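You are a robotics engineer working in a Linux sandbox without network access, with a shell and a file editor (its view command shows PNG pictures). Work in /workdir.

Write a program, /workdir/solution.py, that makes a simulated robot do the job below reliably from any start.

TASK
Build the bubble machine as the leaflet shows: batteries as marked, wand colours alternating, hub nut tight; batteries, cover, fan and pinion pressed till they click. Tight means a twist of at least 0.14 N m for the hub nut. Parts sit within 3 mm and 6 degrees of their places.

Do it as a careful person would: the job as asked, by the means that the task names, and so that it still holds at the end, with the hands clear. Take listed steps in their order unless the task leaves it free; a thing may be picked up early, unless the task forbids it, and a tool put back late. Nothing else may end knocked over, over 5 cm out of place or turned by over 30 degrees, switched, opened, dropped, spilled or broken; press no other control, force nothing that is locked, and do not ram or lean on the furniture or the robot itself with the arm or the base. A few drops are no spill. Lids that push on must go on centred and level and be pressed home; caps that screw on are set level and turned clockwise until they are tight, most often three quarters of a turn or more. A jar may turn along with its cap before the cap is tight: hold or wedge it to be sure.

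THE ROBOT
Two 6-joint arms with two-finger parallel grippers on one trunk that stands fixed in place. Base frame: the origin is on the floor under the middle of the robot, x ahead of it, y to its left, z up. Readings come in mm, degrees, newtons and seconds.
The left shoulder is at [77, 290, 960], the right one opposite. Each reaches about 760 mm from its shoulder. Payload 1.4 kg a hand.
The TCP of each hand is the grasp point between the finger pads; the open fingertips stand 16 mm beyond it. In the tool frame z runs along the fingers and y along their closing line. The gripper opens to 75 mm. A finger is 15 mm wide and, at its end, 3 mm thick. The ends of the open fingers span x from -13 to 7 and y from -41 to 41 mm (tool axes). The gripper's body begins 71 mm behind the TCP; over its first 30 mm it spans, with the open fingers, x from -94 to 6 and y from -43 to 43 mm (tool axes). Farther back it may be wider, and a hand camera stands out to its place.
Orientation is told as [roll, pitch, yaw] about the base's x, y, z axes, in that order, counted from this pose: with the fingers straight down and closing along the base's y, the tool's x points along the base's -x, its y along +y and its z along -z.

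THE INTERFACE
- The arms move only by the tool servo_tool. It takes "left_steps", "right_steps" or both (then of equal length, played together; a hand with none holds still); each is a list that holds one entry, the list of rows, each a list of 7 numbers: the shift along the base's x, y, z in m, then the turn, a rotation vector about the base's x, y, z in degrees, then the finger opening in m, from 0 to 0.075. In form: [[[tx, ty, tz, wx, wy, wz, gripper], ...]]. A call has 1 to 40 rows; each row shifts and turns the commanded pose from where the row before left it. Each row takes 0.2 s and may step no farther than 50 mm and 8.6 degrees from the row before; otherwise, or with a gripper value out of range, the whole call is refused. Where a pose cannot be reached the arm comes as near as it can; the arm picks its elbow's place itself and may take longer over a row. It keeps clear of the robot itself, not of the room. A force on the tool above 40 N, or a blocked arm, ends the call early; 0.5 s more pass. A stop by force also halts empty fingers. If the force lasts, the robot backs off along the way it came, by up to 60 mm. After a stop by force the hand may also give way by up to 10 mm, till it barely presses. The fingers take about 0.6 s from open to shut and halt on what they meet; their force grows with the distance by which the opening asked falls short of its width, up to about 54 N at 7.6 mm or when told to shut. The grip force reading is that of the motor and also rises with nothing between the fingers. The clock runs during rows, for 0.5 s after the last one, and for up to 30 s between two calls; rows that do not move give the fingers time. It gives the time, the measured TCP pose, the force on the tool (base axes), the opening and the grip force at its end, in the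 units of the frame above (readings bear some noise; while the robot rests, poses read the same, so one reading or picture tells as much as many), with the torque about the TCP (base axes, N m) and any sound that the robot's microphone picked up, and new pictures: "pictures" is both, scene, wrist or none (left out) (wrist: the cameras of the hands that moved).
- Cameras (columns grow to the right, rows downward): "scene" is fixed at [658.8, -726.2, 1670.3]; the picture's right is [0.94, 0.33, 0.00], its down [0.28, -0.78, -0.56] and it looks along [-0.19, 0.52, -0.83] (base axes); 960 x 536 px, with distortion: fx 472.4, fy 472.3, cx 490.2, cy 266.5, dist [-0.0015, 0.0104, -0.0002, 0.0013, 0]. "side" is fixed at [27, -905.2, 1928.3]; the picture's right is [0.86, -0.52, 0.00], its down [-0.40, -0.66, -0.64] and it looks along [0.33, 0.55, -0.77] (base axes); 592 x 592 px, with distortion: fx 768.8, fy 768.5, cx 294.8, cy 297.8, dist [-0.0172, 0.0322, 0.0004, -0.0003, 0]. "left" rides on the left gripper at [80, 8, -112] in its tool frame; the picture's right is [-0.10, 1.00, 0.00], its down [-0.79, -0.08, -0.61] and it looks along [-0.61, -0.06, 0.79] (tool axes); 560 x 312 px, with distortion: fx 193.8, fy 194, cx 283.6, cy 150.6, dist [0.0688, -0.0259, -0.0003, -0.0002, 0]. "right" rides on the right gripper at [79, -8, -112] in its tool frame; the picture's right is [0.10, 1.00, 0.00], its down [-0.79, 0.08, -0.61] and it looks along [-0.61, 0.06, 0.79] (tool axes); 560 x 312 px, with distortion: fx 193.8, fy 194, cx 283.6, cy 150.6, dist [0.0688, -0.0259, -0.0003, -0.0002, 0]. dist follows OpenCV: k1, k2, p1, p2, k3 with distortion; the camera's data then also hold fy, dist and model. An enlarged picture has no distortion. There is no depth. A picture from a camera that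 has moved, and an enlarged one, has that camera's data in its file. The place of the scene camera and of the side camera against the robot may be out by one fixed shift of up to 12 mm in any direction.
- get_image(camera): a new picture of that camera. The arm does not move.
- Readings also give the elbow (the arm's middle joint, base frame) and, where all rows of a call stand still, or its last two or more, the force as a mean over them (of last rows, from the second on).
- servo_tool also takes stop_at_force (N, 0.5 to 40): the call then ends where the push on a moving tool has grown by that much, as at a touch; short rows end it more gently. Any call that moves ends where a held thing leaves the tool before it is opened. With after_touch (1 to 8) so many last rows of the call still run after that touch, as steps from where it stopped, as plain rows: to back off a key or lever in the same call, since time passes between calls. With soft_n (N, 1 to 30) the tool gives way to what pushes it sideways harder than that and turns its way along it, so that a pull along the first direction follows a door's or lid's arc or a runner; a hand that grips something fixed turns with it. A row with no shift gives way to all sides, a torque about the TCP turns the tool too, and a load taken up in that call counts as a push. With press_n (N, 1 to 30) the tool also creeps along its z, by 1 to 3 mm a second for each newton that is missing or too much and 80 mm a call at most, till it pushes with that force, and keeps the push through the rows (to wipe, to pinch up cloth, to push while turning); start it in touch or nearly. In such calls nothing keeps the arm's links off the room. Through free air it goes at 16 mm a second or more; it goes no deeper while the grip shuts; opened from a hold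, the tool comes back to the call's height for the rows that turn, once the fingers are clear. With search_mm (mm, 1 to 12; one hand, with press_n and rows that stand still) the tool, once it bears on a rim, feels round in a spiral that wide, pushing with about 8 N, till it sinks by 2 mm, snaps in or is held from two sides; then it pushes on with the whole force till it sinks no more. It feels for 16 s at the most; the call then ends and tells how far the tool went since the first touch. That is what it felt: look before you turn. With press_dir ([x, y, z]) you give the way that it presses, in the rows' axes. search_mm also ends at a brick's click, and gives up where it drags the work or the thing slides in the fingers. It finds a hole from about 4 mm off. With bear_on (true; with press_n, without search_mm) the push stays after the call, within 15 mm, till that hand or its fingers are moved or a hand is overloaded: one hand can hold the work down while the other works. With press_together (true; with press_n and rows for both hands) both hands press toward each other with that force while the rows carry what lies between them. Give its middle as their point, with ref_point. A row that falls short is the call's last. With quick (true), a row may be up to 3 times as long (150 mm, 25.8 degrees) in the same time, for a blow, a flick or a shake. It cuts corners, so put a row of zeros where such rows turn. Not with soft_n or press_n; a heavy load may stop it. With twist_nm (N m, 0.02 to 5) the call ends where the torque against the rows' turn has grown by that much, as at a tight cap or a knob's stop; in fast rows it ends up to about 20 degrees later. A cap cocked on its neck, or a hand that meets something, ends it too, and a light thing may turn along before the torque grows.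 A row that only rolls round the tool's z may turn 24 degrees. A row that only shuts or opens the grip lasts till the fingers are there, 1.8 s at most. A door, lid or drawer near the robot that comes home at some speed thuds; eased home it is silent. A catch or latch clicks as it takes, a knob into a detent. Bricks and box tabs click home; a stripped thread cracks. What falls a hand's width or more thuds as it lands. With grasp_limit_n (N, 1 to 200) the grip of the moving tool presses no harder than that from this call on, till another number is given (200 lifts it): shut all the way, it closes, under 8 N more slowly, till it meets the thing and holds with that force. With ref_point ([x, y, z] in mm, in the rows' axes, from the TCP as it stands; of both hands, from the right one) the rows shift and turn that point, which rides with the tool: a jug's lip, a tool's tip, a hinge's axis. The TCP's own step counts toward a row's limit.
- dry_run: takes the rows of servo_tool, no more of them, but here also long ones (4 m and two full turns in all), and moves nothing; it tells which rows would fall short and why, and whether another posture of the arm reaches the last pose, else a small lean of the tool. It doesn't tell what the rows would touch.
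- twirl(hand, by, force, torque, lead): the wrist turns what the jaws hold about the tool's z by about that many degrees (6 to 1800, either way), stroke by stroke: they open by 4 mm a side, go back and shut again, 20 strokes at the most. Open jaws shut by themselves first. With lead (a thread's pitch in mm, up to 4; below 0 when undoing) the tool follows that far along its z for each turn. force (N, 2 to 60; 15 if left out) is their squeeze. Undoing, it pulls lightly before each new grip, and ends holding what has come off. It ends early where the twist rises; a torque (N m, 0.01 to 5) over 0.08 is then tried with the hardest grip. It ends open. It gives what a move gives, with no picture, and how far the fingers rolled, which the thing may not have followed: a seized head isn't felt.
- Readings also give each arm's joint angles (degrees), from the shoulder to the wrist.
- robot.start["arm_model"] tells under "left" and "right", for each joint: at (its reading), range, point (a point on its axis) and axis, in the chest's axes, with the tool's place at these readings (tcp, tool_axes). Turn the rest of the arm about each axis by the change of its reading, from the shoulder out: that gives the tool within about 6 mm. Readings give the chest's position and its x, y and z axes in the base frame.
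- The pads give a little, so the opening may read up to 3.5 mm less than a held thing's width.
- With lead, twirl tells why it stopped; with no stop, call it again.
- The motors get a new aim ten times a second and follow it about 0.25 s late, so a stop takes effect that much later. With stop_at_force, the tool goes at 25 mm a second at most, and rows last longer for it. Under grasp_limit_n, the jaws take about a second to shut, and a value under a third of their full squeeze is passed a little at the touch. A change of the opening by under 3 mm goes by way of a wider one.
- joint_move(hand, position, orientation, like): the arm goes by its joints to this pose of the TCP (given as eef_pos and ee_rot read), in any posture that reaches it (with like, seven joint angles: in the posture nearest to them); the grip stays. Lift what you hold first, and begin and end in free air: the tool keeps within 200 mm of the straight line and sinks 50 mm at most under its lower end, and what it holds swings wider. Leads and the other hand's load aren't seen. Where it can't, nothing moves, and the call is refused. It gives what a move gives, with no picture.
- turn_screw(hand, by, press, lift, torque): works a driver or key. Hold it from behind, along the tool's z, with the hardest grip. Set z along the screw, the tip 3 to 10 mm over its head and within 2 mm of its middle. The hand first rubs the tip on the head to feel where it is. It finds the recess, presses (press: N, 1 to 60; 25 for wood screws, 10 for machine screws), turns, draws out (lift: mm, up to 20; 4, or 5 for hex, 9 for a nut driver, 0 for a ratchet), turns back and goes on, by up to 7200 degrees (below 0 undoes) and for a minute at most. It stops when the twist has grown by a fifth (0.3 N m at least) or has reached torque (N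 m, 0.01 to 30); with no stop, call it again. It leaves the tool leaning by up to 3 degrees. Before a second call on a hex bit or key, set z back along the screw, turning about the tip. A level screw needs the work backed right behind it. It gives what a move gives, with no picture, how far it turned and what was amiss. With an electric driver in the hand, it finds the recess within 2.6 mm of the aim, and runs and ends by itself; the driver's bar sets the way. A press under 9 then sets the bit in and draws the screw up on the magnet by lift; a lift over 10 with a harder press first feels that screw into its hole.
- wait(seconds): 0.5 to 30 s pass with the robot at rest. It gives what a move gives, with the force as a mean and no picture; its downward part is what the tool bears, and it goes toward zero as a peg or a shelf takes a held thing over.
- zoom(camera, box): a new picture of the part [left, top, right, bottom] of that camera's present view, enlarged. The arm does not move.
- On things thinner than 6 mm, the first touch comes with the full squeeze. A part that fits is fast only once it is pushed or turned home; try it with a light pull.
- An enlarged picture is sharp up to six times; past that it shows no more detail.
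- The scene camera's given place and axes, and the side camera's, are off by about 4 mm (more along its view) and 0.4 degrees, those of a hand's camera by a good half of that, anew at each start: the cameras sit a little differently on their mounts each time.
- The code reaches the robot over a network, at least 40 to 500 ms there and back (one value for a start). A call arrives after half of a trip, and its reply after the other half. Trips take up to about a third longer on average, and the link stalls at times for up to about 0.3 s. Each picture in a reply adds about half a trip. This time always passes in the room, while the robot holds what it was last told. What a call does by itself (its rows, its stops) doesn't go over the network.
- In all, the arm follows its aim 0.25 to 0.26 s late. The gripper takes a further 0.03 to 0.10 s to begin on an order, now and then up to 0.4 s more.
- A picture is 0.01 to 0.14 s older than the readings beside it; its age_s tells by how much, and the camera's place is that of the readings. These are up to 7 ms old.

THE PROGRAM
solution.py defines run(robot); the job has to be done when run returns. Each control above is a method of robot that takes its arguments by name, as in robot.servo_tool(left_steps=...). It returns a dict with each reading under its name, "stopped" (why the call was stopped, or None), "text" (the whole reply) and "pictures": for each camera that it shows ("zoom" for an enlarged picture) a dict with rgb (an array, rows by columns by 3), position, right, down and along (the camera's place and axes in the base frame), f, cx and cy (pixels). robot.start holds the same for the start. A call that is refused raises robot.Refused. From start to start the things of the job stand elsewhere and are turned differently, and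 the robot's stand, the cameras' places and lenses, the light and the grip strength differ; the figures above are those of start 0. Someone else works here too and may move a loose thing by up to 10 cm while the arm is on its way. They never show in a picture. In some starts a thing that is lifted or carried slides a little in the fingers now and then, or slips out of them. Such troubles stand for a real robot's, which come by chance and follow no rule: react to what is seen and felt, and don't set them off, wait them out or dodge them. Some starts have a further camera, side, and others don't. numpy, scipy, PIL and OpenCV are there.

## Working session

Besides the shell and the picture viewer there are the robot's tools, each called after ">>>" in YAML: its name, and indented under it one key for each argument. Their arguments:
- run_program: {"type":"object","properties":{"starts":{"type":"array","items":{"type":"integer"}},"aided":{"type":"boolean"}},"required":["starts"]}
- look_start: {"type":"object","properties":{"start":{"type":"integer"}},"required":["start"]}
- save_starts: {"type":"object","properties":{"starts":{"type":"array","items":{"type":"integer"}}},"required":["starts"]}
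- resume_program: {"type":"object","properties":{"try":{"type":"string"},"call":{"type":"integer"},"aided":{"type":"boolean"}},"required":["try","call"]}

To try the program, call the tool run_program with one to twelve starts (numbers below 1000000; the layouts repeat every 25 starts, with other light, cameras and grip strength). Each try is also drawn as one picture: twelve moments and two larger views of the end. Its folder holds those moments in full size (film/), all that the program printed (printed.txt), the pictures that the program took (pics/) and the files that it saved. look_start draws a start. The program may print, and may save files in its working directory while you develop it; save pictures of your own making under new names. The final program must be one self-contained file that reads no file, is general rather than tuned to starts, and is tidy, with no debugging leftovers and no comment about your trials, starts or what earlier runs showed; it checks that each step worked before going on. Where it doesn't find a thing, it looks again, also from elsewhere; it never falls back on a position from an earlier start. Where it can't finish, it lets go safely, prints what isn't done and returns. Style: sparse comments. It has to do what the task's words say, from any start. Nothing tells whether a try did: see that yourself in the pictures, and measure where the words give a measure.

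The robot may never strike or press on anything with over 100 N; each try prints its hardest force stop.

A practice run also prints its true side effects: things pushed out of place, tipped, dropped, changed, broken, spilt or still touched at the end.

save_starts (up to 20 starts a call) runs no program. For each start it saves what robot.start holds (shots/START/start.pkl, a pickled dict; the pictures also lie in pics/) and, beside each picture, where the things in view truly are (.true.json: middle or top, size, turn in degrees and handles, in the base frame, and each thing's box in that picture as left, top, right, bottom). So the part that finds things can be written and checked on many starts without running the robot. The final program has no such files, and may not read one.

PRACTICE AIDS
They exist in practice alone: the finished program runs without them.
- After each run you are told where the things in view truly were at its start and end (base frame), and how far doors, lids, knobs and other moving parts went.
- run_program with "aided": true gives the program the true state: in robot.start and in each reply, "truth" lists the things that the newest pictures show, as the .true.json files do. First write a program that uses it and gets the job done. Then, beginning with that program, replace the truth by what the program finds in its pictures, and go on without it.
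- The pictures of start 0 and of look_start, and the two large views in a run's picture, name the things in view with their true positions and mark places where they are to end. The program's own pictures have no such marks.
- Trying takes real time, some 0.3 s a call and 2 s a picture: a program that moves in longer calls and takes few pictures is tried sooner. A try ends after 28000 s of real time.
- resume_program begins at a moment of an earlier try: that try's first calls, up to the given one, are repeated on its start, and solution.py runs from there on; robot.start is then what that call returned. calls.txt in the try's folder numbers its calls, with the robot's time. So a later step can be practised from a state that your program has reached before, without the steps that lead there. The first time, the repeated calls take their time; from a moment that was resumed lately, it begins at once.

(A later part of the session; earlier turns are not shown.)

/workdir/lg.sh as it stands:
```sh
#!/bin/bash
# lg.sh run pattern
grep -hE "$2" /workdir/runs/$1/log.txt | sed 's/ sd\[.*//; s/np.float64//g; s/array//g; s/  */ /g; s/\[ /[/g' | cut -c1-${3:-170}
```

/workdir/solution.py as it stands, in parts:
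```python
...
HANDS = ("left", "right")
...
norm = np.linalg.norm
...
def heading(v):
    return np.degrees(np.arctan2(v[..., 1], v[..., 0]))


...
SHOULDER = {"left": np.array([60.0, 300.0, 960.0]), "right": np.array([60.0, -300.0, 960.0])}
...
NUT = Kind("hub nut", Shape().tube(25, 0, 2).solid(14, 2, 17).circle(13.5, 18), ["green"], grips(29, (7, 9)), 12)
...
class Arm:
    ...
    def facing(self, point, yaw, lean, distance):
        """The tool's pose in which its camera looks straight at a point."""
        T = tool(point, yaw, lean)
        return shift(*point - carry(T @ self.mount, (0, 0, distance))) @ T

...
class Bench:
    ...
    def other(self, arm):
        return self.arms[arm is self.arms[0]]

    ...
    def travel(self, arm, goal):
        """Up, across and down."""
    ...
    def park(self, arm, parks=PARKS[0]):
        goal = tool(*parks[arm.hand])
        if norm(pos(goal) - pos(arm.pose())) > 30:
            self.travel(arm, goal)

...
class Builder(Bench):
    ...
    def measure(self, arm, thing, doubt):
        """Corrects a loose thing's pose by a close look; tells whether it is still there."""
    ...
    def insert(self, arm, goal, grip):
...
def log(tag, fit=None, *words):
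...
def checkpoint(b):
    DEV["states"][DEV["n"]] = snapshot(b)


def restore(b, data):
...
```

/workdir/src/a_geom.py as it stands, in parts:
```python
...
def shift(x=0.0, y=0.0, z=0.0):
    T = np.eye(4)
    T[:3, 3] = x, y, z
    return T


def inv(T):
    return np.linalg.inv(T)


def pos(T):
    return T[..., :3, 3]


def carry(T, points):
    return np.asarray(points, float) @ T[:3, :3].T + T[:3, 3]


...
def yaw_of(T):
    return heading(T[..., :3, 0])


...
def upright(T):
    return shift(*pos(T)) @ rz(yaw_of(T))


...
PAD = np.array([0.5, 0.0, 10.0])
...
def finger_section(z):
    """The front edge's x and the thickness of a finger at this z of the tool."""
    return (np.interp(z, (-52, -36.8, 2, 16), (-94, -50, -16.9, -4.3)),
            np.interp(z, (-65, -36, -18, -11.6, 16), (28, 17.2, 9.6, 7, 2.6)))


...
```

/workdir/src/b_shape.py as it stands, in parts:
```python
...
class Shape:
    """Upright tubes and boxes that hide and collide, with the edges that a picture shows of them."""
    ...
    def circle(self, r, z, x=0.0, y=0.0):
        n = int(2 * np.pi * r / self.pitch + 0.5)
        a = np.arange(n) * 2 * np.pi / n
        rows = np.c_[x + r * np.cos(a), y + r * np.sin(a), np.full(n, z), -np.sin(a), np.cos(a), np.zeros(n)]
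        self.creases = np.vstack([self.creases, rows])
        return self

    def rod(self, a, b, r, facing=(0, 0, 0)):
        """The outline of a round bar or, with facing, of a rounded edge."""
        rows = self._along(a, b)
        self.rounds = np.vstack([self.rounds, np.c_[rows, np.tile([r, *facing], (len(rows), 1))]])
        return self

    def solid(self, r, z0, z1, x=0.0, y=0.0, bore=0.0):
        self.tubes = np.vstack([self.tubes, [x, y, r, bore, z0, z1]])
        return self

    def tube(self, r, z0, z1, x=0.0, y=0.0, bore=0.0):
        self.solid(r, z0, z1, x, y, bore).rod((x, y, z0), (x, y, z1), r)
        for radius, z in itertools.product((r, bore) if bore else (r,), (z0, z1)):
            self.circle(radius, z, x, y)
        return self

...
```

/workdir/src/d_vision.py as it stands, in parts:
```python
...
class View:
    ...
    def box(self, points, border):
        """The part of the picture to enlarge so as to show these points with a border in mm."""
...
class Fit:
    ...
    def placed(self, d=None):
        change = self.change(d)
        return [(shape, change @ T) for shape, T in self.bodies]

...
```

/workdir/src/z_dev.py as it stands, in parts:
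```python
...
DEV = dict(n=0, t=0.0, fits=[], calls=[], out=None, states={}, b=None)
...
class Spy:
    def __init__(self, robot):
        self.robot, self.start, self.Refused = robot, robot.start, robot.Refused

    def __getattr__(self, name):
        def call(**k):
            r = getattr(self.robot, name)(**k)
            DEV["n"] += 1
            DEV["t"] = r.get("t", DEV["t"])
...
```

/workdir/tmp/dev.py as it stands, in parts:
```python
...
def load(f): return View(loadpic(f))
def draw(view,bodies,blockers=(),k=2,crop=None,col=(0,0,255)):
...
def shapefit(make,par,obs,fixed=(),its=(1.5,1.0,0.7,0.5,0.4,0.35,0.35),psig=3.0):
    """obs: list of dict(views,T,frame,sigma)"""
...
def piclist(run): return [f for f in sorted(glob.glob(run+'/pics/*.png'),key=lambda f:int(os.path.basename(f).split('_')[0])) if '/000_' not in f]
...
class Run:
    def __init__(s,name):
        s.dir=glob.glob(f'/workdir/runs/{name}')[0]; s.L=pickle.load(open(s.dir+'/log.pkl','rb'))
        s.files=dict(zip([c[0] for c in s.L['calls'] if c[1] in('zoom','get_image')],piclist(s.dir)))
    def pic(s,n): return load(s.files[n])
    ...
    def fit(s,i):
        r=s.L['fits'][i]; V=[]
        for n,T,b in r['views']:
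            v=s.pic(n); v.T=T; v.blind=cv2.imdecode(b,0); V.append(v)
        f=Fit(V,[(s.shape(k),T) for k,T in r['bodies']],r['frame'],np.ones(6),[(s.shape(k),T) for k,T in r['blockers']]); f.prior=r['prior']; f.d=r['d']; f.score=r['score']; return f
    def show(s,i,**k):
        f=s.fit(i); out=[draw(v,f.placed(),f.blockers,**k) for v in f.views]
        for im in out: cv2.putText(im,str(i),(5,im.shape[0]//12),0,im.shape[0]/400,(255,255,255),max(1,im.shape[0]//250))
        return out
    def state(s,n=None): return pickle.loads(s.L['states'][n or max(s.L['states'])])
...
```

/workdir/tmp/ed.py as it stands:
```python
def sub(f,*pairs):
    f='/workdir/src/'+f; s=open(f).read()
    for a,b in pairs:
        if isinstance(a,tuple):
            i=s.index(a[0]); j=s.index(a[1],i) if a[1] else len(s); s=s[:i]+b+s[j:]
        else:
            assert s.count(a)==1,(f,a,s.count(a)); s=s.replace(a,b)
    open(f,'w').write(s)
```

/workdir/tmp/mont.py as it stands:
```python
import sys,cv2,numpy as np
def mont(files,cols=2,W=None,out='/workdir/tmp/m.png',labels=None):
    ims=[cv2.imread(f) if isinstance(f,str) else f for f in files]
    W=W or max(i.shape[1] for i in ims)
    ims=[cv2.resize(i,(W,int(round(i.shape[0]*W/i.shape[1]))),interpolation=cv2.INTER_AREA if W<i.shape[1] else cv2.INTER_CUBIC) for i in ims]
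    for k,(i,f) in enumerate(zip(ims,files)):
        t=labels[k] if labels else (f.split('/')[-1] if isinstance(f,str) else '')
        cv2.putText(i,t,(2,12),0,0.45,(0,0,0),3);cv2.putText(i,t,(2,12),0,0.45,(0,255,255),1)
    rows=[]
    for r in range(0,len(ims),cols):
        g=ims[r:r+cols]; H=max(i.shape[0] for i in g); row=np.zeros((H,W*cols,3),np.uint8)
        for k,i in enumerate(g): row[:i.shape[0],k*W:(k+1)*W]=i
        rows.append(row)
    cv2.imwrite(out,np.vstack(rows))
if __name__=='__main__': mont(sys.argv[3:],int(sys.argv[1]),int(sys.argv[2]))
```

View /workdir/tmp/m.png

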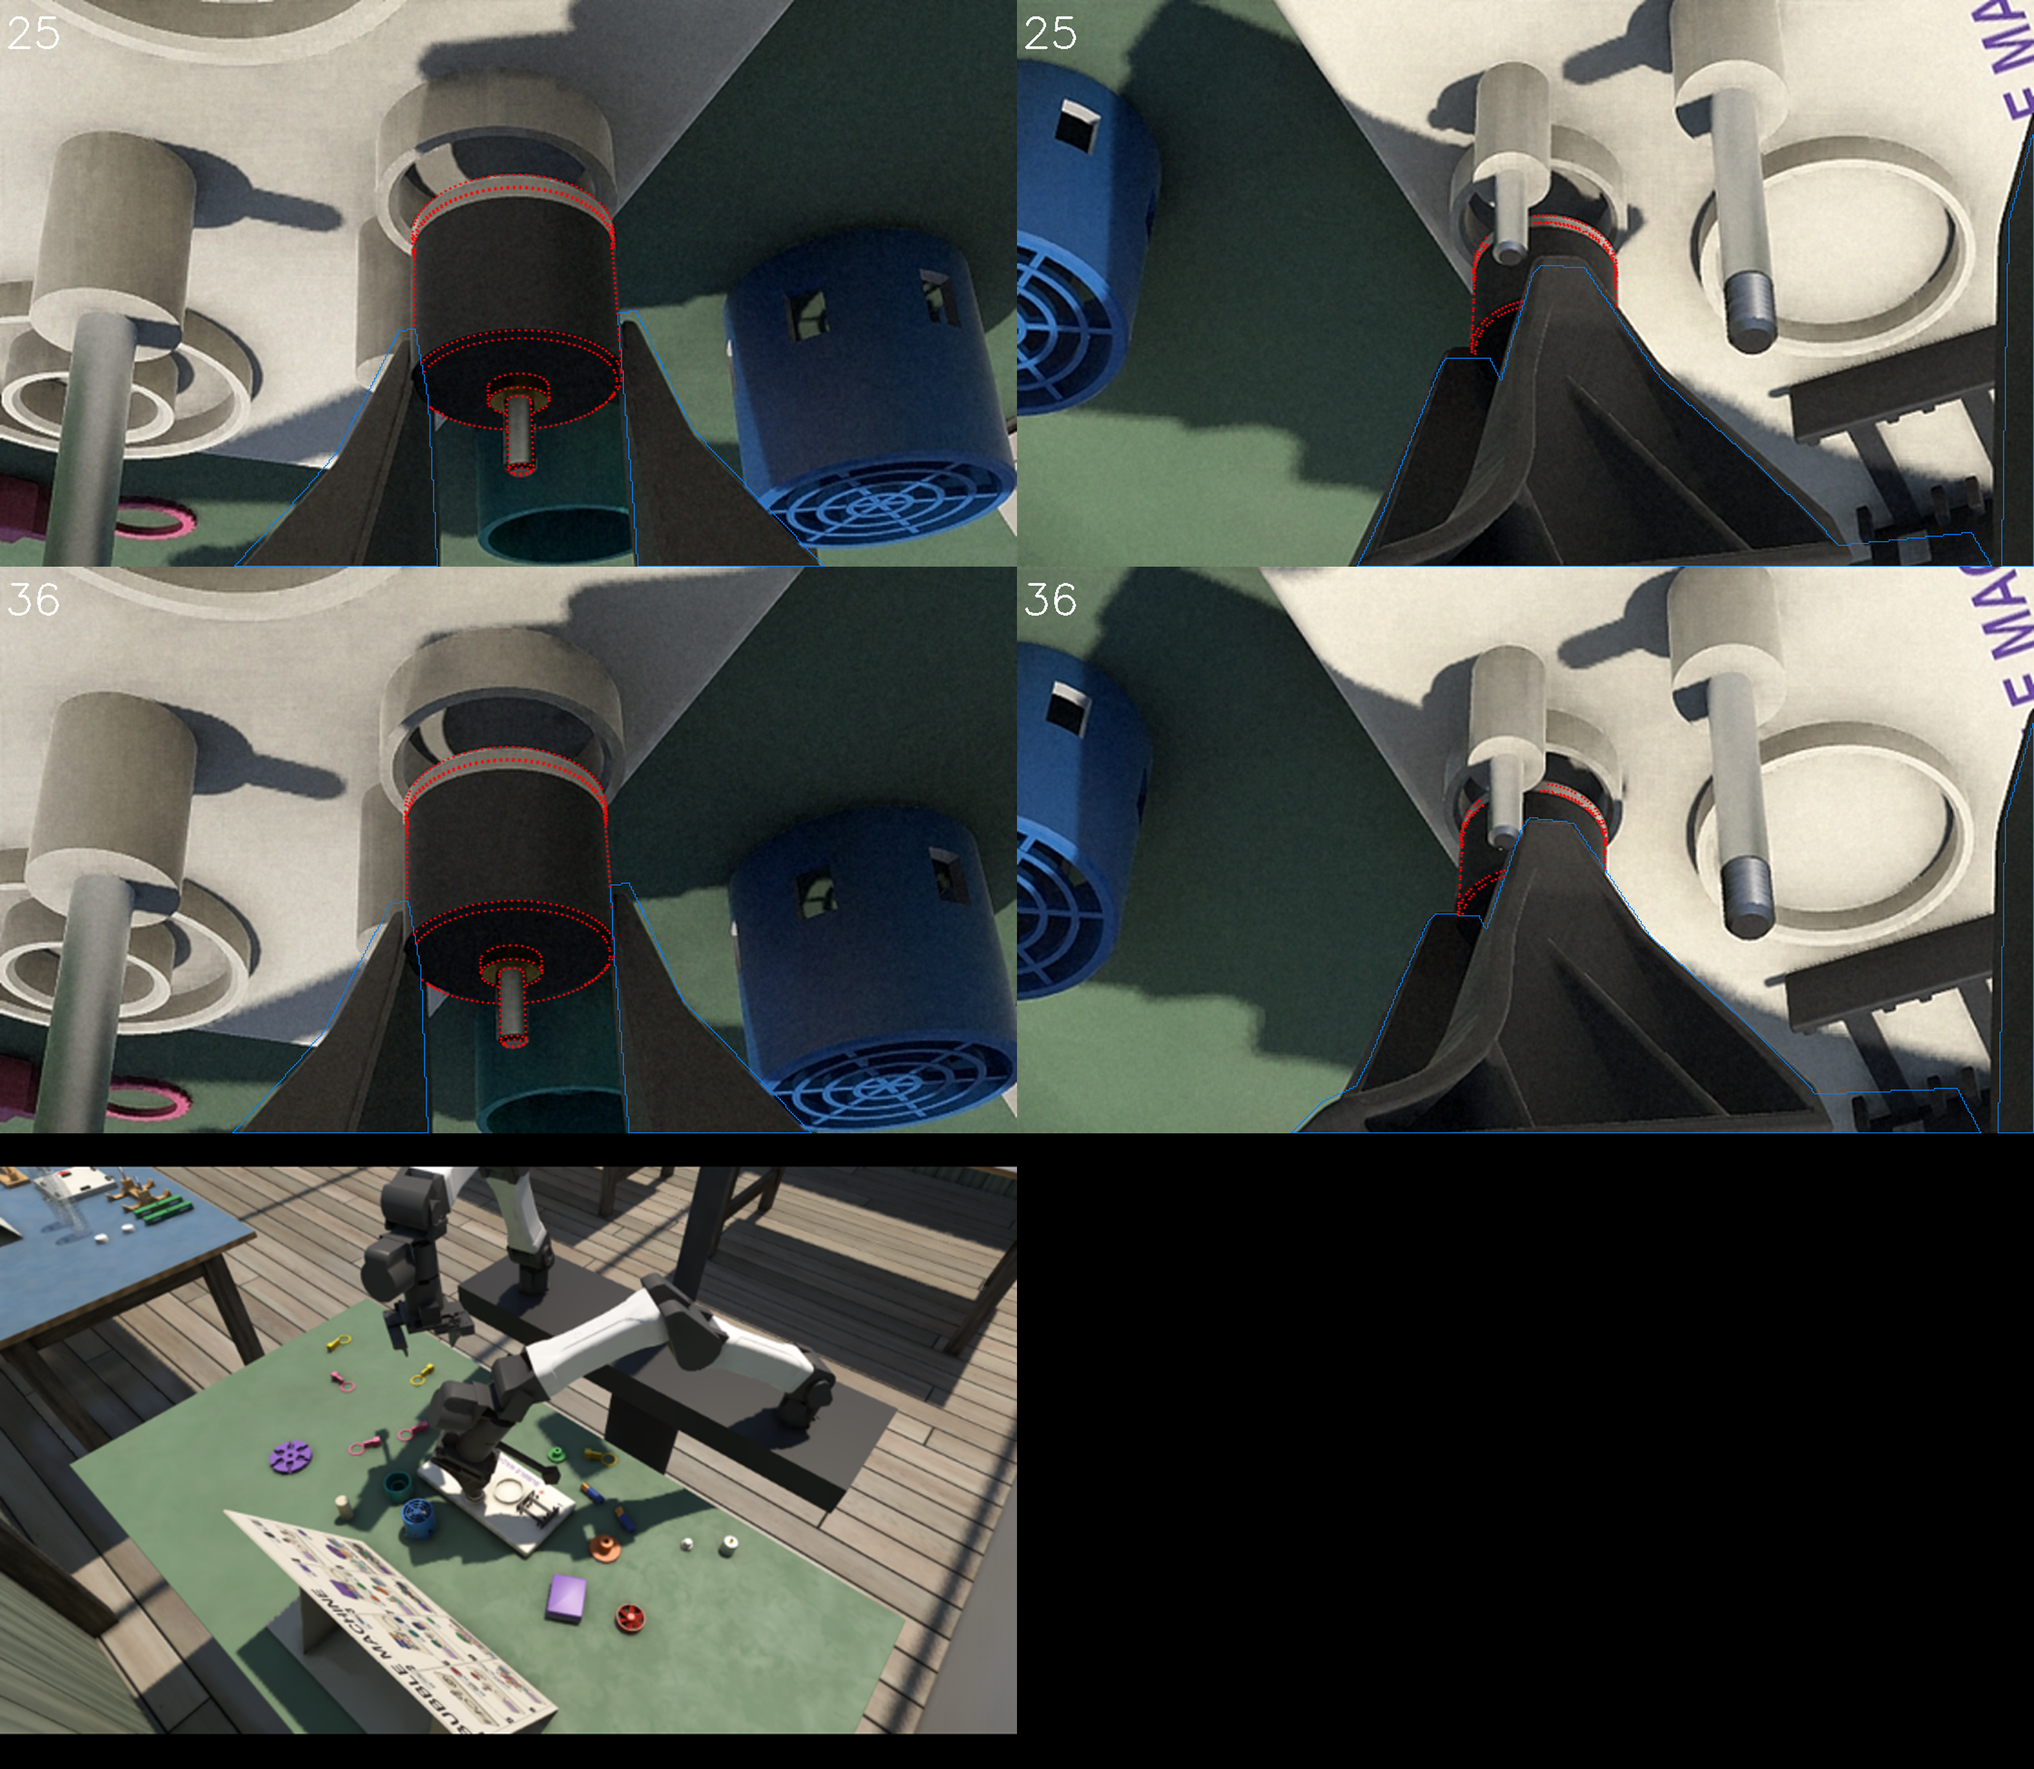

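```bash
cd /workdir/tmp; cat > v2.py <<'E'
from dev import *
R=Run('013_start1')
s=R.state(); base=s['fitted'][0][1]
for i in (27,30,33,36):
    f=R.fit(i); hand=f.frame@shift(*-PAD); part=f.placed()[0][1]
    goal=base@shift(49.45,25.2)
    for dx in ((0,0,7.0),(-1.7,2.2,6.8)):
        d=pos(goal)+dx-pos(part)
        H=shift(*d)@hand
        print(i,'pin top in tool',carry(inv(H)@base,[(43,0,45.2),(43,0,26),(0,0,82.5)]).round(1).tolist(),'part in tool',pos(inv(hand)@part).round(1), 'lean',np.degrees(np.arccos(-H[2,2])).round())
print([finger_section(z) for z in (-5,-10,-15,-20,-30)])
R=Run('013_start0')
s=R.state(); base=s['fitted'][0][1]
for i,r in enumerate(R.L['fits']):
    if r['tag']=='in hand' and r['bodies'][0][0][0]=='gear motor':
        f=R.fit(i); hand=f.frame@shift(*-PAD); part=f.placed()[0][1]
        goal=base@shift(49.45,25.2);d=pos(goal)-pos(part);H=shift(*d)@hand
        print(i,'pin top in tool',carry(inv(H)@base,[(43,0,45.2),(43,0,26),(0,0,82.5)]).round(1).tolist(),'part in tool',pos(inv(hand)@part).round(1))
E
python v2.py
```

```text
27 pin top in tool [[-20.6, -17.8, 3.0], [-11.1, -17.9, 19.7], [-20.7, -55.0, -40.1]] part in tool [14.7  0.  27. ] lean 30.0
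27 pin top in tool [[-23.1, -17.4, 4.2], [-13.6, -17.5, 20.8], [-23.2, -54.6, -38.9]] part in tool [14.7  0.  27. ] lean 30.0
30 pin top in tool [[-19.1, -18.7, 1.3], [-10.0, -18.4, 18.2], [-17.5, -56.2, -41.4]] part in tool [15.2  0.2 25.9] lean 28.0
30 pin top in tool [[-21.6, -18.3, 2.5], [-12.5, -18.1, 19.3], [-20.0, -55.8, -40.3]] part in tool [15.2  0.2 25.9] lean 28.0
33 pin top in tool [[-19.2, -18.2, 1.1], [-10.2, -18.0, 18.1], [-17.8, -55.8, -41.5]] part in tool [15.1  0.2 25.9] lean 28.0
33 pin top in tool [[-21.8, -17.8, 2.2], [-12.8, -17.6, 19.2], [-20.4, -55.5, -40.4]] part in tool [15.1  0.2 25.9] lean 28.0
36 pin top in tool [[-19.2, -18.0, 1.1], [-10.1, -17.9, 18.0], [-17.9, -55.5, -41.8]] part in tool [15.2  0.3 25.8] lean 28.0
36 pin top in tool [[-21.8, -17.7, 2.2], [-12.7, -17.6, 19.1], [-20.4, -55.1, -40.7]] part in tool [15.2  0.3 25.8] lean 28.0
[(np.float64(-22.871649484536082), np.float64(5.947826086956521)), (np.float64(-27.137113402061857), np.float64(6.744927536231884)), (np.float64(-31.40257731958763), np.float64(8.38125)), (np.float64(-35.6680412371134), np.float64(10.444444444444443)), (np.float64(-44.19896907216495), np.float64(14.666666666666666))]
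78 pin top in tool [[-32.1, -17.9, 6.5], [-19.8, -17.9, 21.3], [-39.7, -55.2, -35.7]] part in tool [11.3  0.2 29.2]
80 pin top in tool [[-31.8, -18.2, 6.2], [-19.8, -18.1, 21.2], [-38.3, -55.7, -36.1]] part in tool [11.   0.1 29.8]
83 pin top in tool [[-32.3, -18.1, 7.2], [-19.9, -18.1, 21.8], [-40.1, -55.4, -35.1]] part in tool [11.1  0.1 29.5]
```

```bash
cd /workdir/tmp; cat > v2.py <<'E'
from dev import *
R=Run('013_start11')
s=R.state(); base=s['fitted'][0][1]; print(pos(base),yaw_of(base)); print([a['flaws'] for a in s['arms']])
fs=sorted(glob.glob(R.dir+'/film/*'))
ims=[cv2.imread(f) for f in fs]; print(ims[0].shape)
mont([ims[k][200:500,200:700] for k in (0,1,2,3,4,11)],3,500)
E
python v2.py; cd ..; ./lg.sh 013_start11 'register|calibrate|locate' | head -24
```

```text
[ 472.26 -162.64  759.  ] 2.6660494117776596
[array([ 0.23,  0.31,  0.18,  1.83, -0.02,  1.21, 18.07, -6.85, -1.78,  0.5 ]), array([ 0.44, -0.16,  0.04, -2.76, -1.78,  1.67, -1.6 , -7.25,  0.94,  0.36])]
(400, 640, 3)
[5 15s] register scene #0 score 0.66 n2644 d[5.81 -5.76 4.56 -0.3 -0.31 -0.16]
[16 15s] register side #1 score 0.69 n2456 d[-3.66 2.86 1.88 -0.27 0.18 0.01]
[30 34s] calibrate right #2 score 0.46 n621 d[-8.18 6.71 -0.81 1.07 3.87 -1.74]
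[31 34s] locate right #3 score 0.54 n2267 d[-1.78 0.44 0.41 -0.16 -0.24 0.04]
[33 37s] calibrate right #4 score 0.47 n908 d[0.44 1.13 -0.71 -0.09 -0.17 -0.24]
[34 37s] locate right #5 score 0.52 n2754 d[-0.57 -0.85 0.65 0.21 0.08 0.2 ]
[36 42s] calibrate right #6 score 0.50 n933 d[-1.46 -0.51 -1.47 0.22 -0.46 0.02]
[37 42s] locate right #7 score 0.54 n2349 d[0.42 0.24 0.45 -0.07 0.33 -0.01]
[39 46s] calibrate right #8 score 0.52 n747 d[1.04 0.42 -0.21 0.06 -0.2 -0.25]
[40 46s] locate right #9 score 0.54 n2278 d[-0.27 -0.04 0.2 -0.08 0.01 0.11]
[46 53s] calibrate left #10 score 0.41 n729 d[-12.18 -0.73 1.13 -1.25 -2.39 -1.43]
[47 53s] locate left #11 score 0.52 n2308 d[0.85 1.73 2.21 -0.27 0.63 -0.18]
[50 61s] calibrate left #12 score 0.50 n918 d[-0.37 -1.51 2.14 0.06 -0.06 0.24]
[51 61s] locate left #13 score 0.56 n2669 d[-0.71 -0.02 0.3 0.03 -0.12 0. ]
[53 66s] calibrate left #14 score 0.47 n1069 d[-0.37 -0.82 -0.62 -0.18 0.07 -0.07]
[54 66s] locate left #15 score 0.54 n2501 d[-0.18 -0.08 -0.13 -0.04 -0.1 -0.11]
[56 69s] calibrate left #16 score 0.46 n865 d[0.92 -0.88 -0.57 -0.27 -0.25 0.37]
[57 69s] locate left #17 score 0.53 n2303 d[-0.07 -0.02 0.46 0.02 0.19 -0.03]
[59 74s] locate right #18 score 0.57 n408 d[-1.64 -4.52 -0.6 -0.74 -0.25 0.32]
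[72 100s] locate right #23 score 0.54 n2648 d[1. -1.24 0.37 0.07 -0.23 -0.33]
[73 100s] locate left #24 score 0.61 n1226 d[-1.19 -0.21 -3.05 0.16 0.11 -0.12]
[75 102s] locate right #27 score 0.40 n1053 d[0.66 0.93 -2.13 0.46 -0.56 0.43]
[81 108s] locate right #29 score 0.57 n781 d[-1.9 0.08 1.7 -0.61 0.63 -0.37]
[82 108s] locate left #30 score 0.63 n1216 d[-0.22 0.42 -0.15 0.06 0.05 0.06]
```

View /workdir/tmp/m.png

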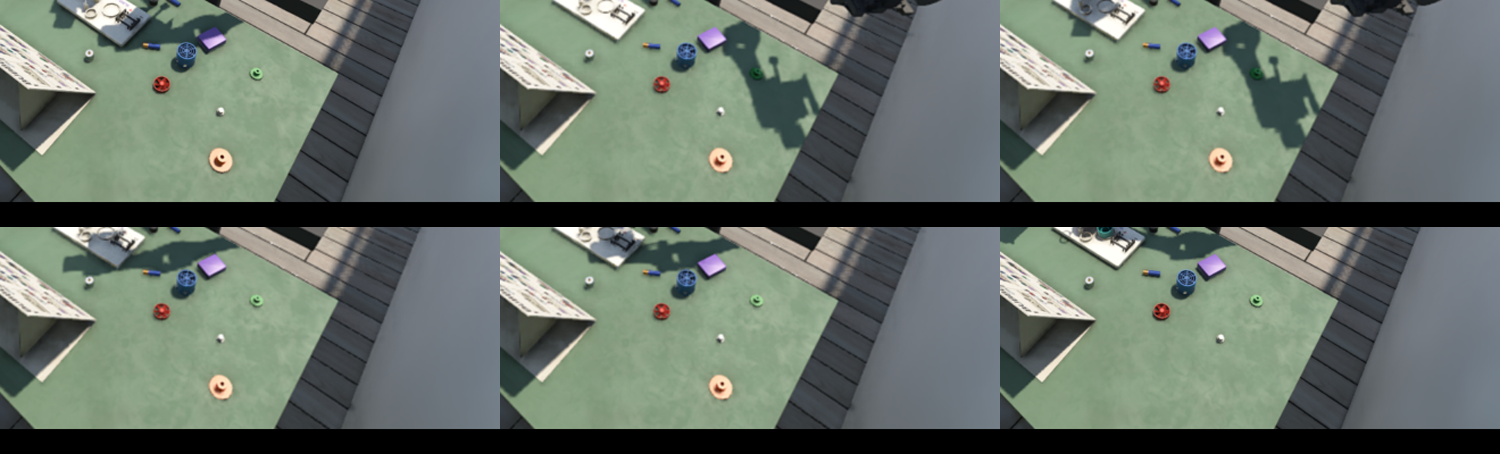

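```bash
cd /workdir; cat > mkr.sh <<'E'
#!/bin/bash
# usage: mkr.sh experiment run checkpoint
cd /workdir; cat src/[a-z]_*.py $1 > solution.py
python - <<P >> solution.py
import pickle,base64,zlib
L=pickle.load(open('/workdir/runs/$2/log.pkl','rb'))
print("STATE=zlib.decompress(base64.b64decode(%r))"%base64.b64encode(zlib.compress(L['states'][$3])))
P
python -c "import solution"
E
chmod +x mkr.sh; sed -n '209,213p' runs/013_start11/calls.txt | cut -c1-150
cat > exp/e11.py <<'E'
def experiment(robot):
    b=Builder(robot); restore(b,STATE)
    nut=next(t for t in b.loose if t.kind is NUT)
    arm=min(b.arms,key=lambda a:norm(nut.middle-SHOULDER[a.hand]))
    b.park(b.other(arm))
    rad=heading(nut.middle-SHOULDER[arm.hand])
    for yaw,lean,d in ((0,40,190),(0,10,200),(50,-5,215),(-50,-5,215)):
        b.travel(arm,arm.facing(nut.middle,rad+yaw,lean,d))
        b.measure(arm,nut,3)
    checkpoint(b)
E
./mkr.sh exp/e11.py 013_start11 211; grep -n "pictures" src/*.py | cut -c1-170
```

```text
209 275.9 s servo_tool
210 276.0 s zoom
211 276.1 s zoom
212 282.9 s servo_tool
213 283.0 s get_image
src/d_vision.py:3:# ---------------------------------------------------------------- pictures
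src/d_vision.py:122:    """Moves rigid bodies onto the edges in pictures; sigma tells how freely, in the axes of frame."""
src/f_arm.py:24:        self.told_mount = inv(self.command) @ View(robot.start["pictures"][hand]).T
src/f_arm.py:172:            picture = self.robot.get_image(camera=self.hand)["pictures"][self.hand]
src/f_arm.py:174:            wide = View(self.robot.start["pictures"][self.hand])
src/f_arm.py:176:            picture = self.robot.zoom(camera=self.hand, box=wide.box(points, border))["pictures"]["zoom"]
src/h_bench.py:16:        self.cameras = {name: View(picture) for name, picture in robot.start["pictures"].items() if name not in HANDS}
src/h_bench.py:127:        view = View(self.robot.zoom(camera=camera, box=box)["pictures"]["zoom"])
src/h_bench.py:135:        wide = View(self.robot.get_image(camera=camera)["pictures"][camera])
src/z_dev.py:46:            for c, p in (r.get("pictures") or {}).items():
src/z_dev.py:48:            DEV["calls"].append((DEV["n"], name, k, {a: b for a, b in r.items() if a != "pictures"}))
```

```bash
cd /workdir; python - <<'E'
import sys; sys.path.insert(0,'tmp')
from ed import sub
sub('z_dev.py',('''robot, robot.start, robot.Refused
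''','''robot, robot.start, robot.Refused
        if "STATE" in globals():
            DEV["n"] = FIRST
            self.start = dict(self.wait(seconds=0.5))
            self.start["pictures"] = {c: self.get_image(camera=c)["pictures"][c] for c in [*HANDS, *pickle.loads(STATE)["cams"]]}
'''))
E
sed -i 's|^P$|print("FIRST=$3")\nP|' mkr.sh; ./mkr.sh exp/e11.py 013_start11 211; tail -c 100 solution.py
```

```text
NA5OrQvIcbZnc+6U0OuAIbUH/KAf73rK+HWIsAfrYOk4F2TfvVw1JZRg2BYZD7zoQ/P0+2CUSfDf8HtSPN1A=='))
FIRST=211
```

>>> resume_program:
  try: "013_start11"
  call: 211

```text
start 11: the program ran to its end; ended at 303 s after 14 calls; force stops 0; side effects: none; picture: runs/014_start11/film.png
truly, at the start (base frame, mm): fan motor middle [614.0, -10.0, 757.0], turned -62.0 degrees; gear motor middle [344.0, 5.0, 758.0], turned 86.0 degrees; fan duct middle [455.0, 203.0, 765.0], turned 90.0 degrees; small gear middle [372.0, 377.0, 749.0], turned -159.0 degrees; large gear middle [627.0, 417.0, 753.0], turned 59.0 degrees; wick holder middle [548.0, -521.0, 755.0], turned 38.0 degrees; foam wick middle [367.0, -205.0, 763.0], turned 153.0 degrees; wand hub middle [536.0, -350.0, 745.0], turned -47.0 degrees; yellow bubble wand middle [289.0, -260.0, 748.0], turned -80.0 degrees; pink bubble wand middle [260.0, -71.0, 748.0], turned -65.0 degrees; yellow bubble wand middle [326.0, -421.0, 748.0], turned -37.0 degrees; pink bubble wand middle [350.0, -652.0, 748.0], turned -22.0 degrees; yellow bubble wand middle [348.0, -575.0, 748.0], turned 68.0 degrees; pink bubble wand middle [385.0, -301.0, 748.0], turned 111.0 degrees; battery middle [302.0, 51.0, 747.0], turned -93.0 degrees; battery middle [480.0, 102.0, 747.0], turned -58.0 degrees
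truly, at the end (base frame, mm): fan motor middle [614.0, -10.0, 757.0], turned -62.0 degrees; gear motor middle [344.0, 5.0, 758.0], turned 86.0 degrees; fan duct middle [455.0, 203.0, 765.0], turned 90.0 degrees; small gear middle [372.0, 377.0, 749.0], turned -159.0 degrees; large gear middle [461.0, -154.0, 798.0], turned 2.0 degrees; wick holder middle [459.0, -92.0, 774.0], turned 68.0 degrees; foam wick middle [367.0, -205.0, 763.0], turned 153.0 degrees; wand hub middle [461.0, -154.0, 816.0], turned -27.0 degrees; yellow bubble wand middle [502.0, -174.0, 822.0], turned -27.0 degrees; pink bubble wand middle [463.0, -200.0, 822.0], turned -87.0 degrees; yellow bubble wand middle [326.0, -421.0, 748.0], turned -37.0 degrees; pink bubble wand middle [350.0, -652.0, 748.0], turned -22.0 degrees; yellow bubble wand middle [348.0, -575.0, 748.0], turned 68.0 degrees; pink bubble wand middle [385.0, -301.0, 748.0], turned 111.0 degrees; battery middle [302.0, 51.0, 747.0], turned -93.0 degrees; battery middle [480.0, 102.0, 747.0], turned -58.0 degrees
calls 225 sim 303 wall 35 cpu 2
```

```bash
cd /workdir; ls runs/014_start11/pics; tail -3 runs/014_start11/calls.txt; ./lg.sh 014_start11 measure; cd tmp; cat > v2.py <<'E'
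from dev import *
R=Run('014_start11')
ims=[]
for i in range(4): ims+=R.show(i,k=2,crop=1.3)
mont(ims,4,420)
E
python v2.py
```

```text
243_zoom.json
243_zoom.png
245_left.json
245_left.png
246_right.json
246_right.png
247_scene.json
247_scene.png
248_side.json
248_side.png
251_zoom.json
251_zoom.png
254_zoom.json
254_zoom.png
256_zoom.json
256_zoom.png
258_zoom.json
258_zoom.png
223 296.5 s zoom
224 302.7 s servo_tool
225 302.8 s zoom
[219 289s] measure hub nut #0 score 0.75 n211 d[-0.57 0.94 0.75 0.17 -0.12 0. ]
[221 292s] measure hub nut #1 score 0.79 n227 d[-0.2 0.32 0.63 0.18 -0.12 0. ]
[223 296s] measure hub nut #2 score 0.81 n199 d[0.62 -0.88 0.76 0.26 0.01 -0. ]
[225 303s] measure hub nut #3 score 0.71 n200 d[-0.97 0.4 0.35 -0.01 -0.1 0. ]
```

View /workdir/tmp/m.png

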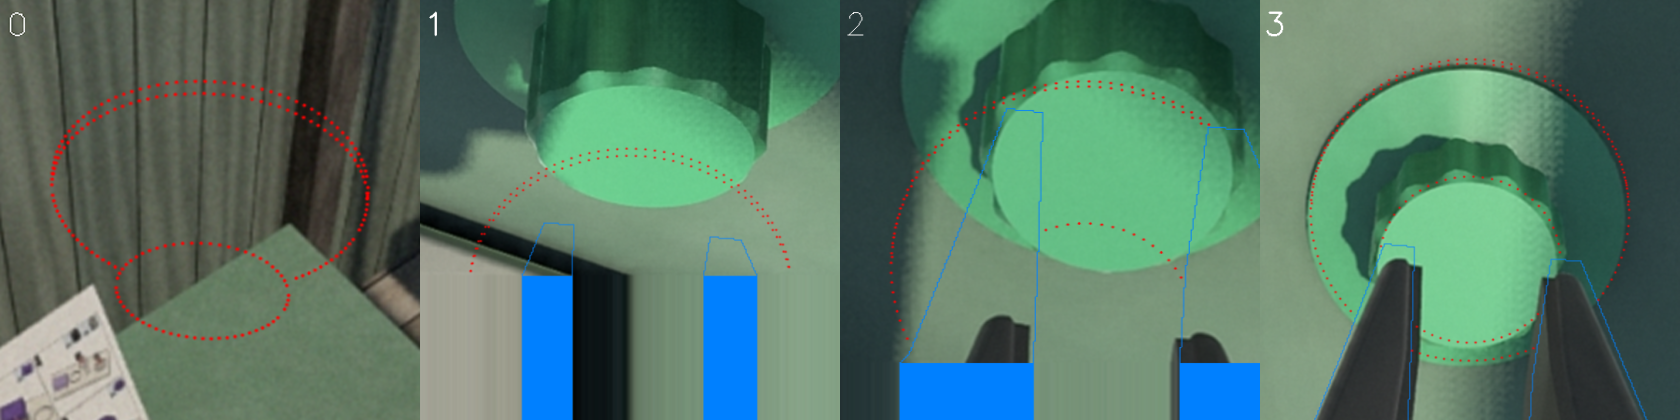

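```bash
cd /workdir/tmp; python - <<'E'
s=open('dev.py').read()
s=s.replace("""dict(zip([c[0] for c in s.L['calls'] if c[1] in('zoom','get_image')],piclist(s.dir)))""","""dict(zip([c[0] for c in s.L['calls'] if c[1] in('zoom','get_image')][::-1],piclist(s.dir)[::-1]))""")
open('dev.py','w').write(s)
E
cat > v2.py <<'E'
from dev import *
R=Run('014_start11')
def obs(R,name,tags=('measure',)):
    o=[]
    for i,r in enumerate(R.L['fits']):
        if r['tag'] in tags and r['bodies'][0][0][0]==name:
            f=R.fit(i); o.append(dict(views=f.views,T=f.placed()[0][1],sigma=[2,2,1.0,.4,.4,0]))
    return o
mk=lambda p:Shape(0.8).tube(p['R'],0,p['t']).solid(p['k']-.5,2,p['h']-1.5).rod((0,0,3),(0,0,15),p['k']).circle(p['r'],p['h'])
F=shapefit(mk,dict(R=25.01,t=2.01,k=14.5,h=18,r=13.01),obs(R,'hub nut'))
ims=[draw(f.views[0],f.placed(),k=2,crop=1.15) for f in F]
R=Run('013_start0')
for n,r,b in(('gear motor',14,24),('fan motor',12,22)):
    mk=lambda p:Shape(0.8).tube(p['r'],p['z0'],p['z1']).tube(p['r2'],p['z1'],p['b1']).solid(p['r']-1,0,p['b']).circle(p['rt'],p['b']).tube(p['rb'],p['b'],p['zb']).tube(p['rs'],p['zb'],p['zs'])
    F=shapefit(mk,dict(r=r+.01,z0=.6,z1=2.5,r2=r-.3,b1=b-.7,b=b,rt=r-1,rb=4,zb=b+2.1,rs=1.6,zs=b+11.6),obs(R,n,('measure','in hand')),fixed=('z0',))
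    ims+=[draw(f.views[0],f.placed(),k=2,crop=1.15) for f in (F[0],F[-2])]
mont(ims,4,400)
E
python v2.py
```

```text
R=25.14(0.06) t=0.50(0.11) k=14.88(0.06) h=16.61(0.12) r=13.59(0.04) scores [0.8  0.82 0.86 0.79]
r=13.92(0.03) z1=3.80(0.04) r2=13.77(0.02) b1=23.81(0.05) b=23.90(0.05) rt=13.11(0.04) rb=3.97(0.04) zb=25.74(0.06) rs=1.83(0.03) zs=35.99(0.09) scores [0.66 0.67 0.78 0.78 0.6  0.74 0.36]
r=12.03(0.03) z1=3.69(0.04) r2=12.02(0.02) b1=22.74(0.05) b=23.71(0.05) rt=10.99(0.03) rb=3.80(0.04) zb=25.64(0.06) rs=1.88(0.03) zs=33.58(0.08) scores [0.76 0.77 0.72 0.69 0.69 0.7  0.7  0.41]
```

View /workdir/tmp/m.png

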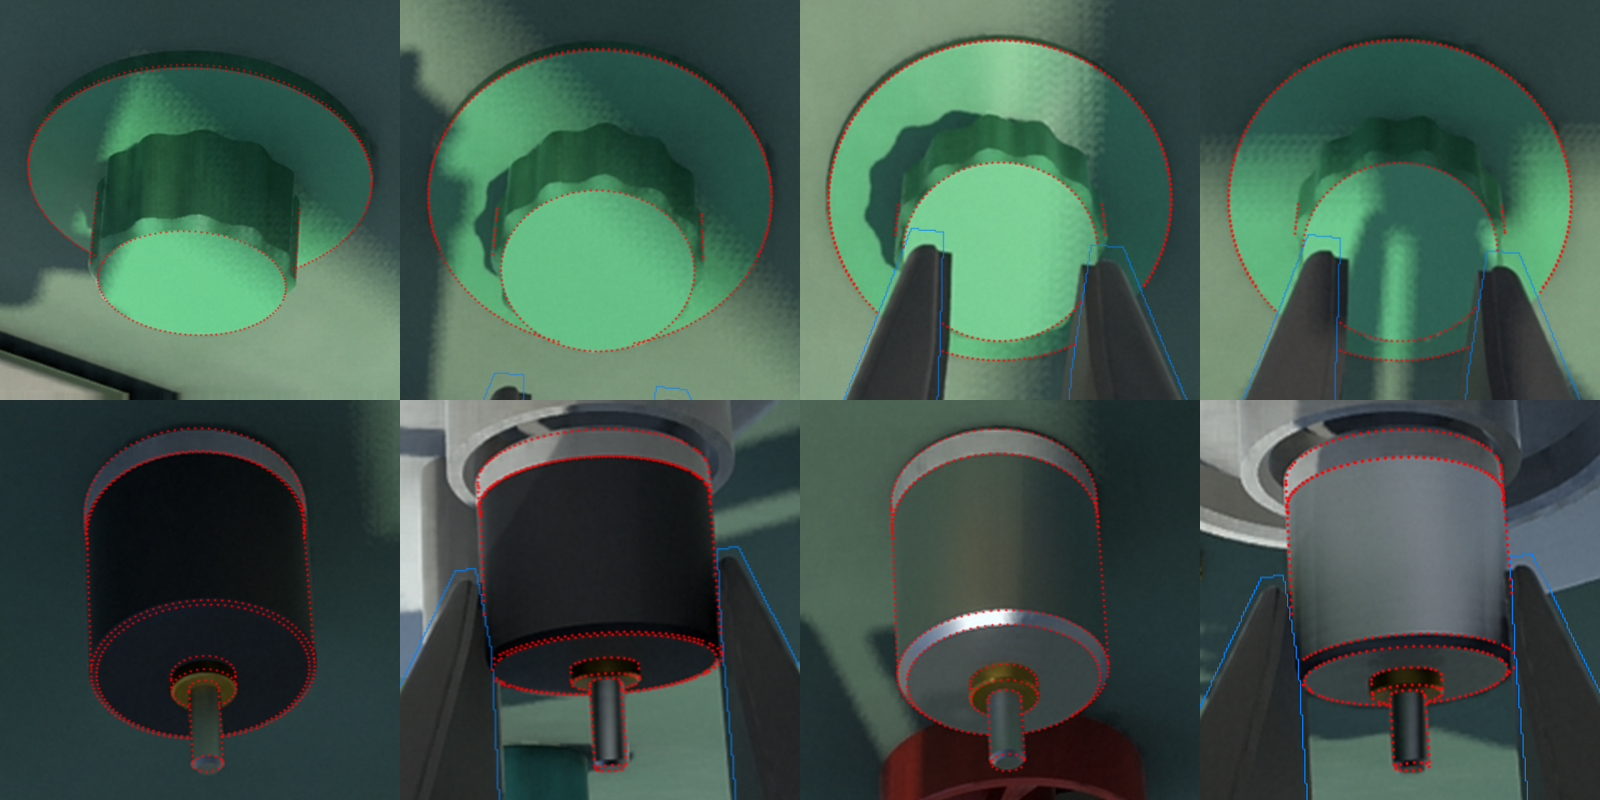

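```bash
cd /workdir/tmp; cat >> dev.py <<'E'
def obs(R,name,tags=('measure',),sigma=(2,2,1.5,.4,.4,0)):
    o=[]
    for i,r in enumerate(R.L['fits']):
        if r['tag'] in tags and r['bodies'][0][0][0]==name:
            f=R.fit(i); o.append(dict(views=f.views,T=f.placed()[0][1],sigma=sigma))
    return o
E
cat > v2.py <<'E'
from dev import *
R=Run('014_start11')
mk=lambda p:Shape(0.8).tube(p['R'],0,p['t']).solid(p['k']-.5,2,p['h']-1.5).rod((0,0,4),(0,0,16),p['k']).circle(p['r'],p['h'])
O=obs(R,'hub nut')
for o in O:o['T']=o['T']@shift(z=-2.5)
F=shapefit(mk,dict(R=25.01,t=3.01,k=14.8,h=19,r=13.51),O,fixed=('R',))
ims=[draw(f.views[0],f.placed(),k=2,crop=1.15) for f in F[:2]]
R=Run('013_start0')
mk=lambda p:Shape().box((-p['a'],-p['b'],0),(p['a'],p['b'],p['h']),p['r'])
O=obs(R,'cover',('measure','in hand','RESULT'),(2,2,2,1,1,1))
for o in O: print(pos(o['T']))
ims+=R.show(69,k=2,crop=1.1)
for i,r in enumerate(R.L['fits']):
    if r['tag'] in ('measure','in hand') and r['bodies'][0][0][0]=='cover': print(i,r['tag'],len(r['views']))
ims+=R.show(53,k=2,crop=1.1)+R.show(61,k=2,crop=1.2)+R.show(66,k=2,crop=1.2)[:1]
mont(ims,4,400)
E
python v2.py
```

```text
t=2.35(0.07) k=14.83(0.05) h=18.44(0.09) r=13.52(0.03) scores [0.81 0.8  0.81 0.7 ]
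[410.04  71.26 738.81]
[409.9   71.12 739.72]
[409.93  70.94 739.65]
[409.99  70.19 740.08]
[527.96  52.13 785.33]
[527.82  52.03 780.44]
[527.77  52.88 756.5 ]
[527.4   52.61 757.07]
53 measure 1
54 measure 1
55 measure 1
56 measure 1
60 in hand 2
62 in hand 1
66 in hand 2
```

View /workdir/tmp/m.png

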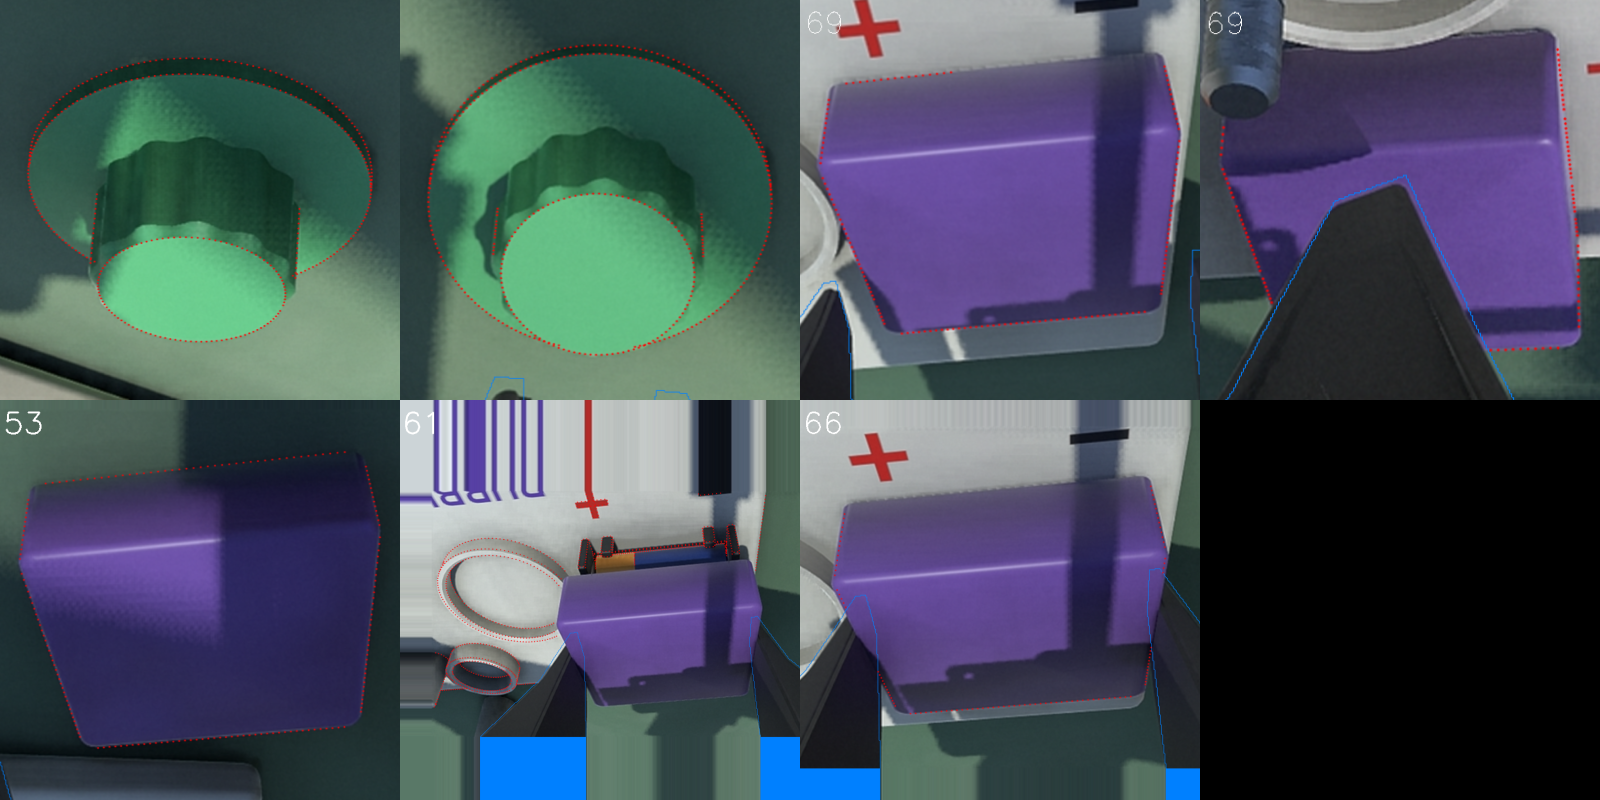

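```bash
cd /workdir/tmp; cat > v2.py <<'E'
from dev import *
R=Run('013_start0')
def mk(p):
    s=Shape(); a,b,h,r=p['a'],p['b'],p['h'],p['r']
    s.box((-a,-b,p['z']),(a,b,h),r)
    return s
O=obs(R,'cover',('measure','in hand','RESULT'),(2,2,2,.4,.4,1))
for o in O[-2:]: o['T']=upright(o['T']); o['T'][2,3]=759; o['sigma']=(2,2,.1,.1,.1,1)
for o in O[:-2]: o['T'][2,3]+=2
for r in (2.0,3.2):
    F=shapefit(mk,dict(a=32.4,b=26.9,h=23,r=r,z=-2),O)
    for f in F: print(pos(f.placed()[0][1]),f.d)
E
python v2.py
```

```text
a=32.33(0.07) b=26.60(0.07) h=22.32(0.13) r=1.77(0.32) z=-1.38(0.17) scores [0.78 0.79 0.77 0.76 0.76 0.77 0.63 0.68]
[410.36  71.36 740.57] [ 0.03 -0.34 -0.24 -0.24 -0.07 -0.01]
[410.34  71.24 741.47] [ 0.04 -0.46 -0.25 -0.33 -0.14 -0.09]
[410.44  71.06 741.41] [ 0.02 -0.52 -0.24 -0.51 -0.1  -0.03]
[410.57  70.31 741.81] [ 0.02 -0.59 -0.27 -0.57 -0.07 -0.09]
[527.92  52.24 787.45] [ 0.11  0.04  0.12 -0.23 -0.18  0.17]
[528.31  52.06 782.21] [ 0.03 -0.49 -0.23 -0.65 -0.02  0.04]
[527.6   52.89 759.03] [ 0.02  0.17  0.03  0.03 -0.01 -0.11]
[527.7   52.74 759.  ] [ 0.13 -0.3   0.    0.06  0.    0.09]
a=32.35(0.07) b=26.62(0.07) h=22.37(0.13) r=1.89(0.32) z=-1.40(0.17) scores [0.78 0.79 0.77 0.75 0.76 0.77 0.64 0.68]
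[410.36  71.35 740.55] [ 0.03 -0.33 -0.25 -0.25 -0.08 -0.01]
[410.34  71.24 741.46] [ 0.04 -0.45 -0.26 -0.33 -0.15 -0.09]
[410.43  71.05 741.4 ] [ 0.02 -0.51 -0.25 -0.5  -0.1  -0.03]
[410.55  70.3  741.81] [ 0.02 -0.57 -0.27 -0.58 -0.07 -0.09]
[527.93  52.23 787.42] [ 0.1   0.02  0.08 -0.25 -0.16  0.15]
[528.29  52.05 782.2 ] [ 0.03 -0.47 -0.24 -0.64 -0.02  0.04]
[527.58  52.89 759.02] [ 0.02  0.19  0.02  0.03 -0.01 -0.07]
[527.67  52.74 759.  ] [ 0.13 -0.27  0.    0.06 -0.    0.13]
```

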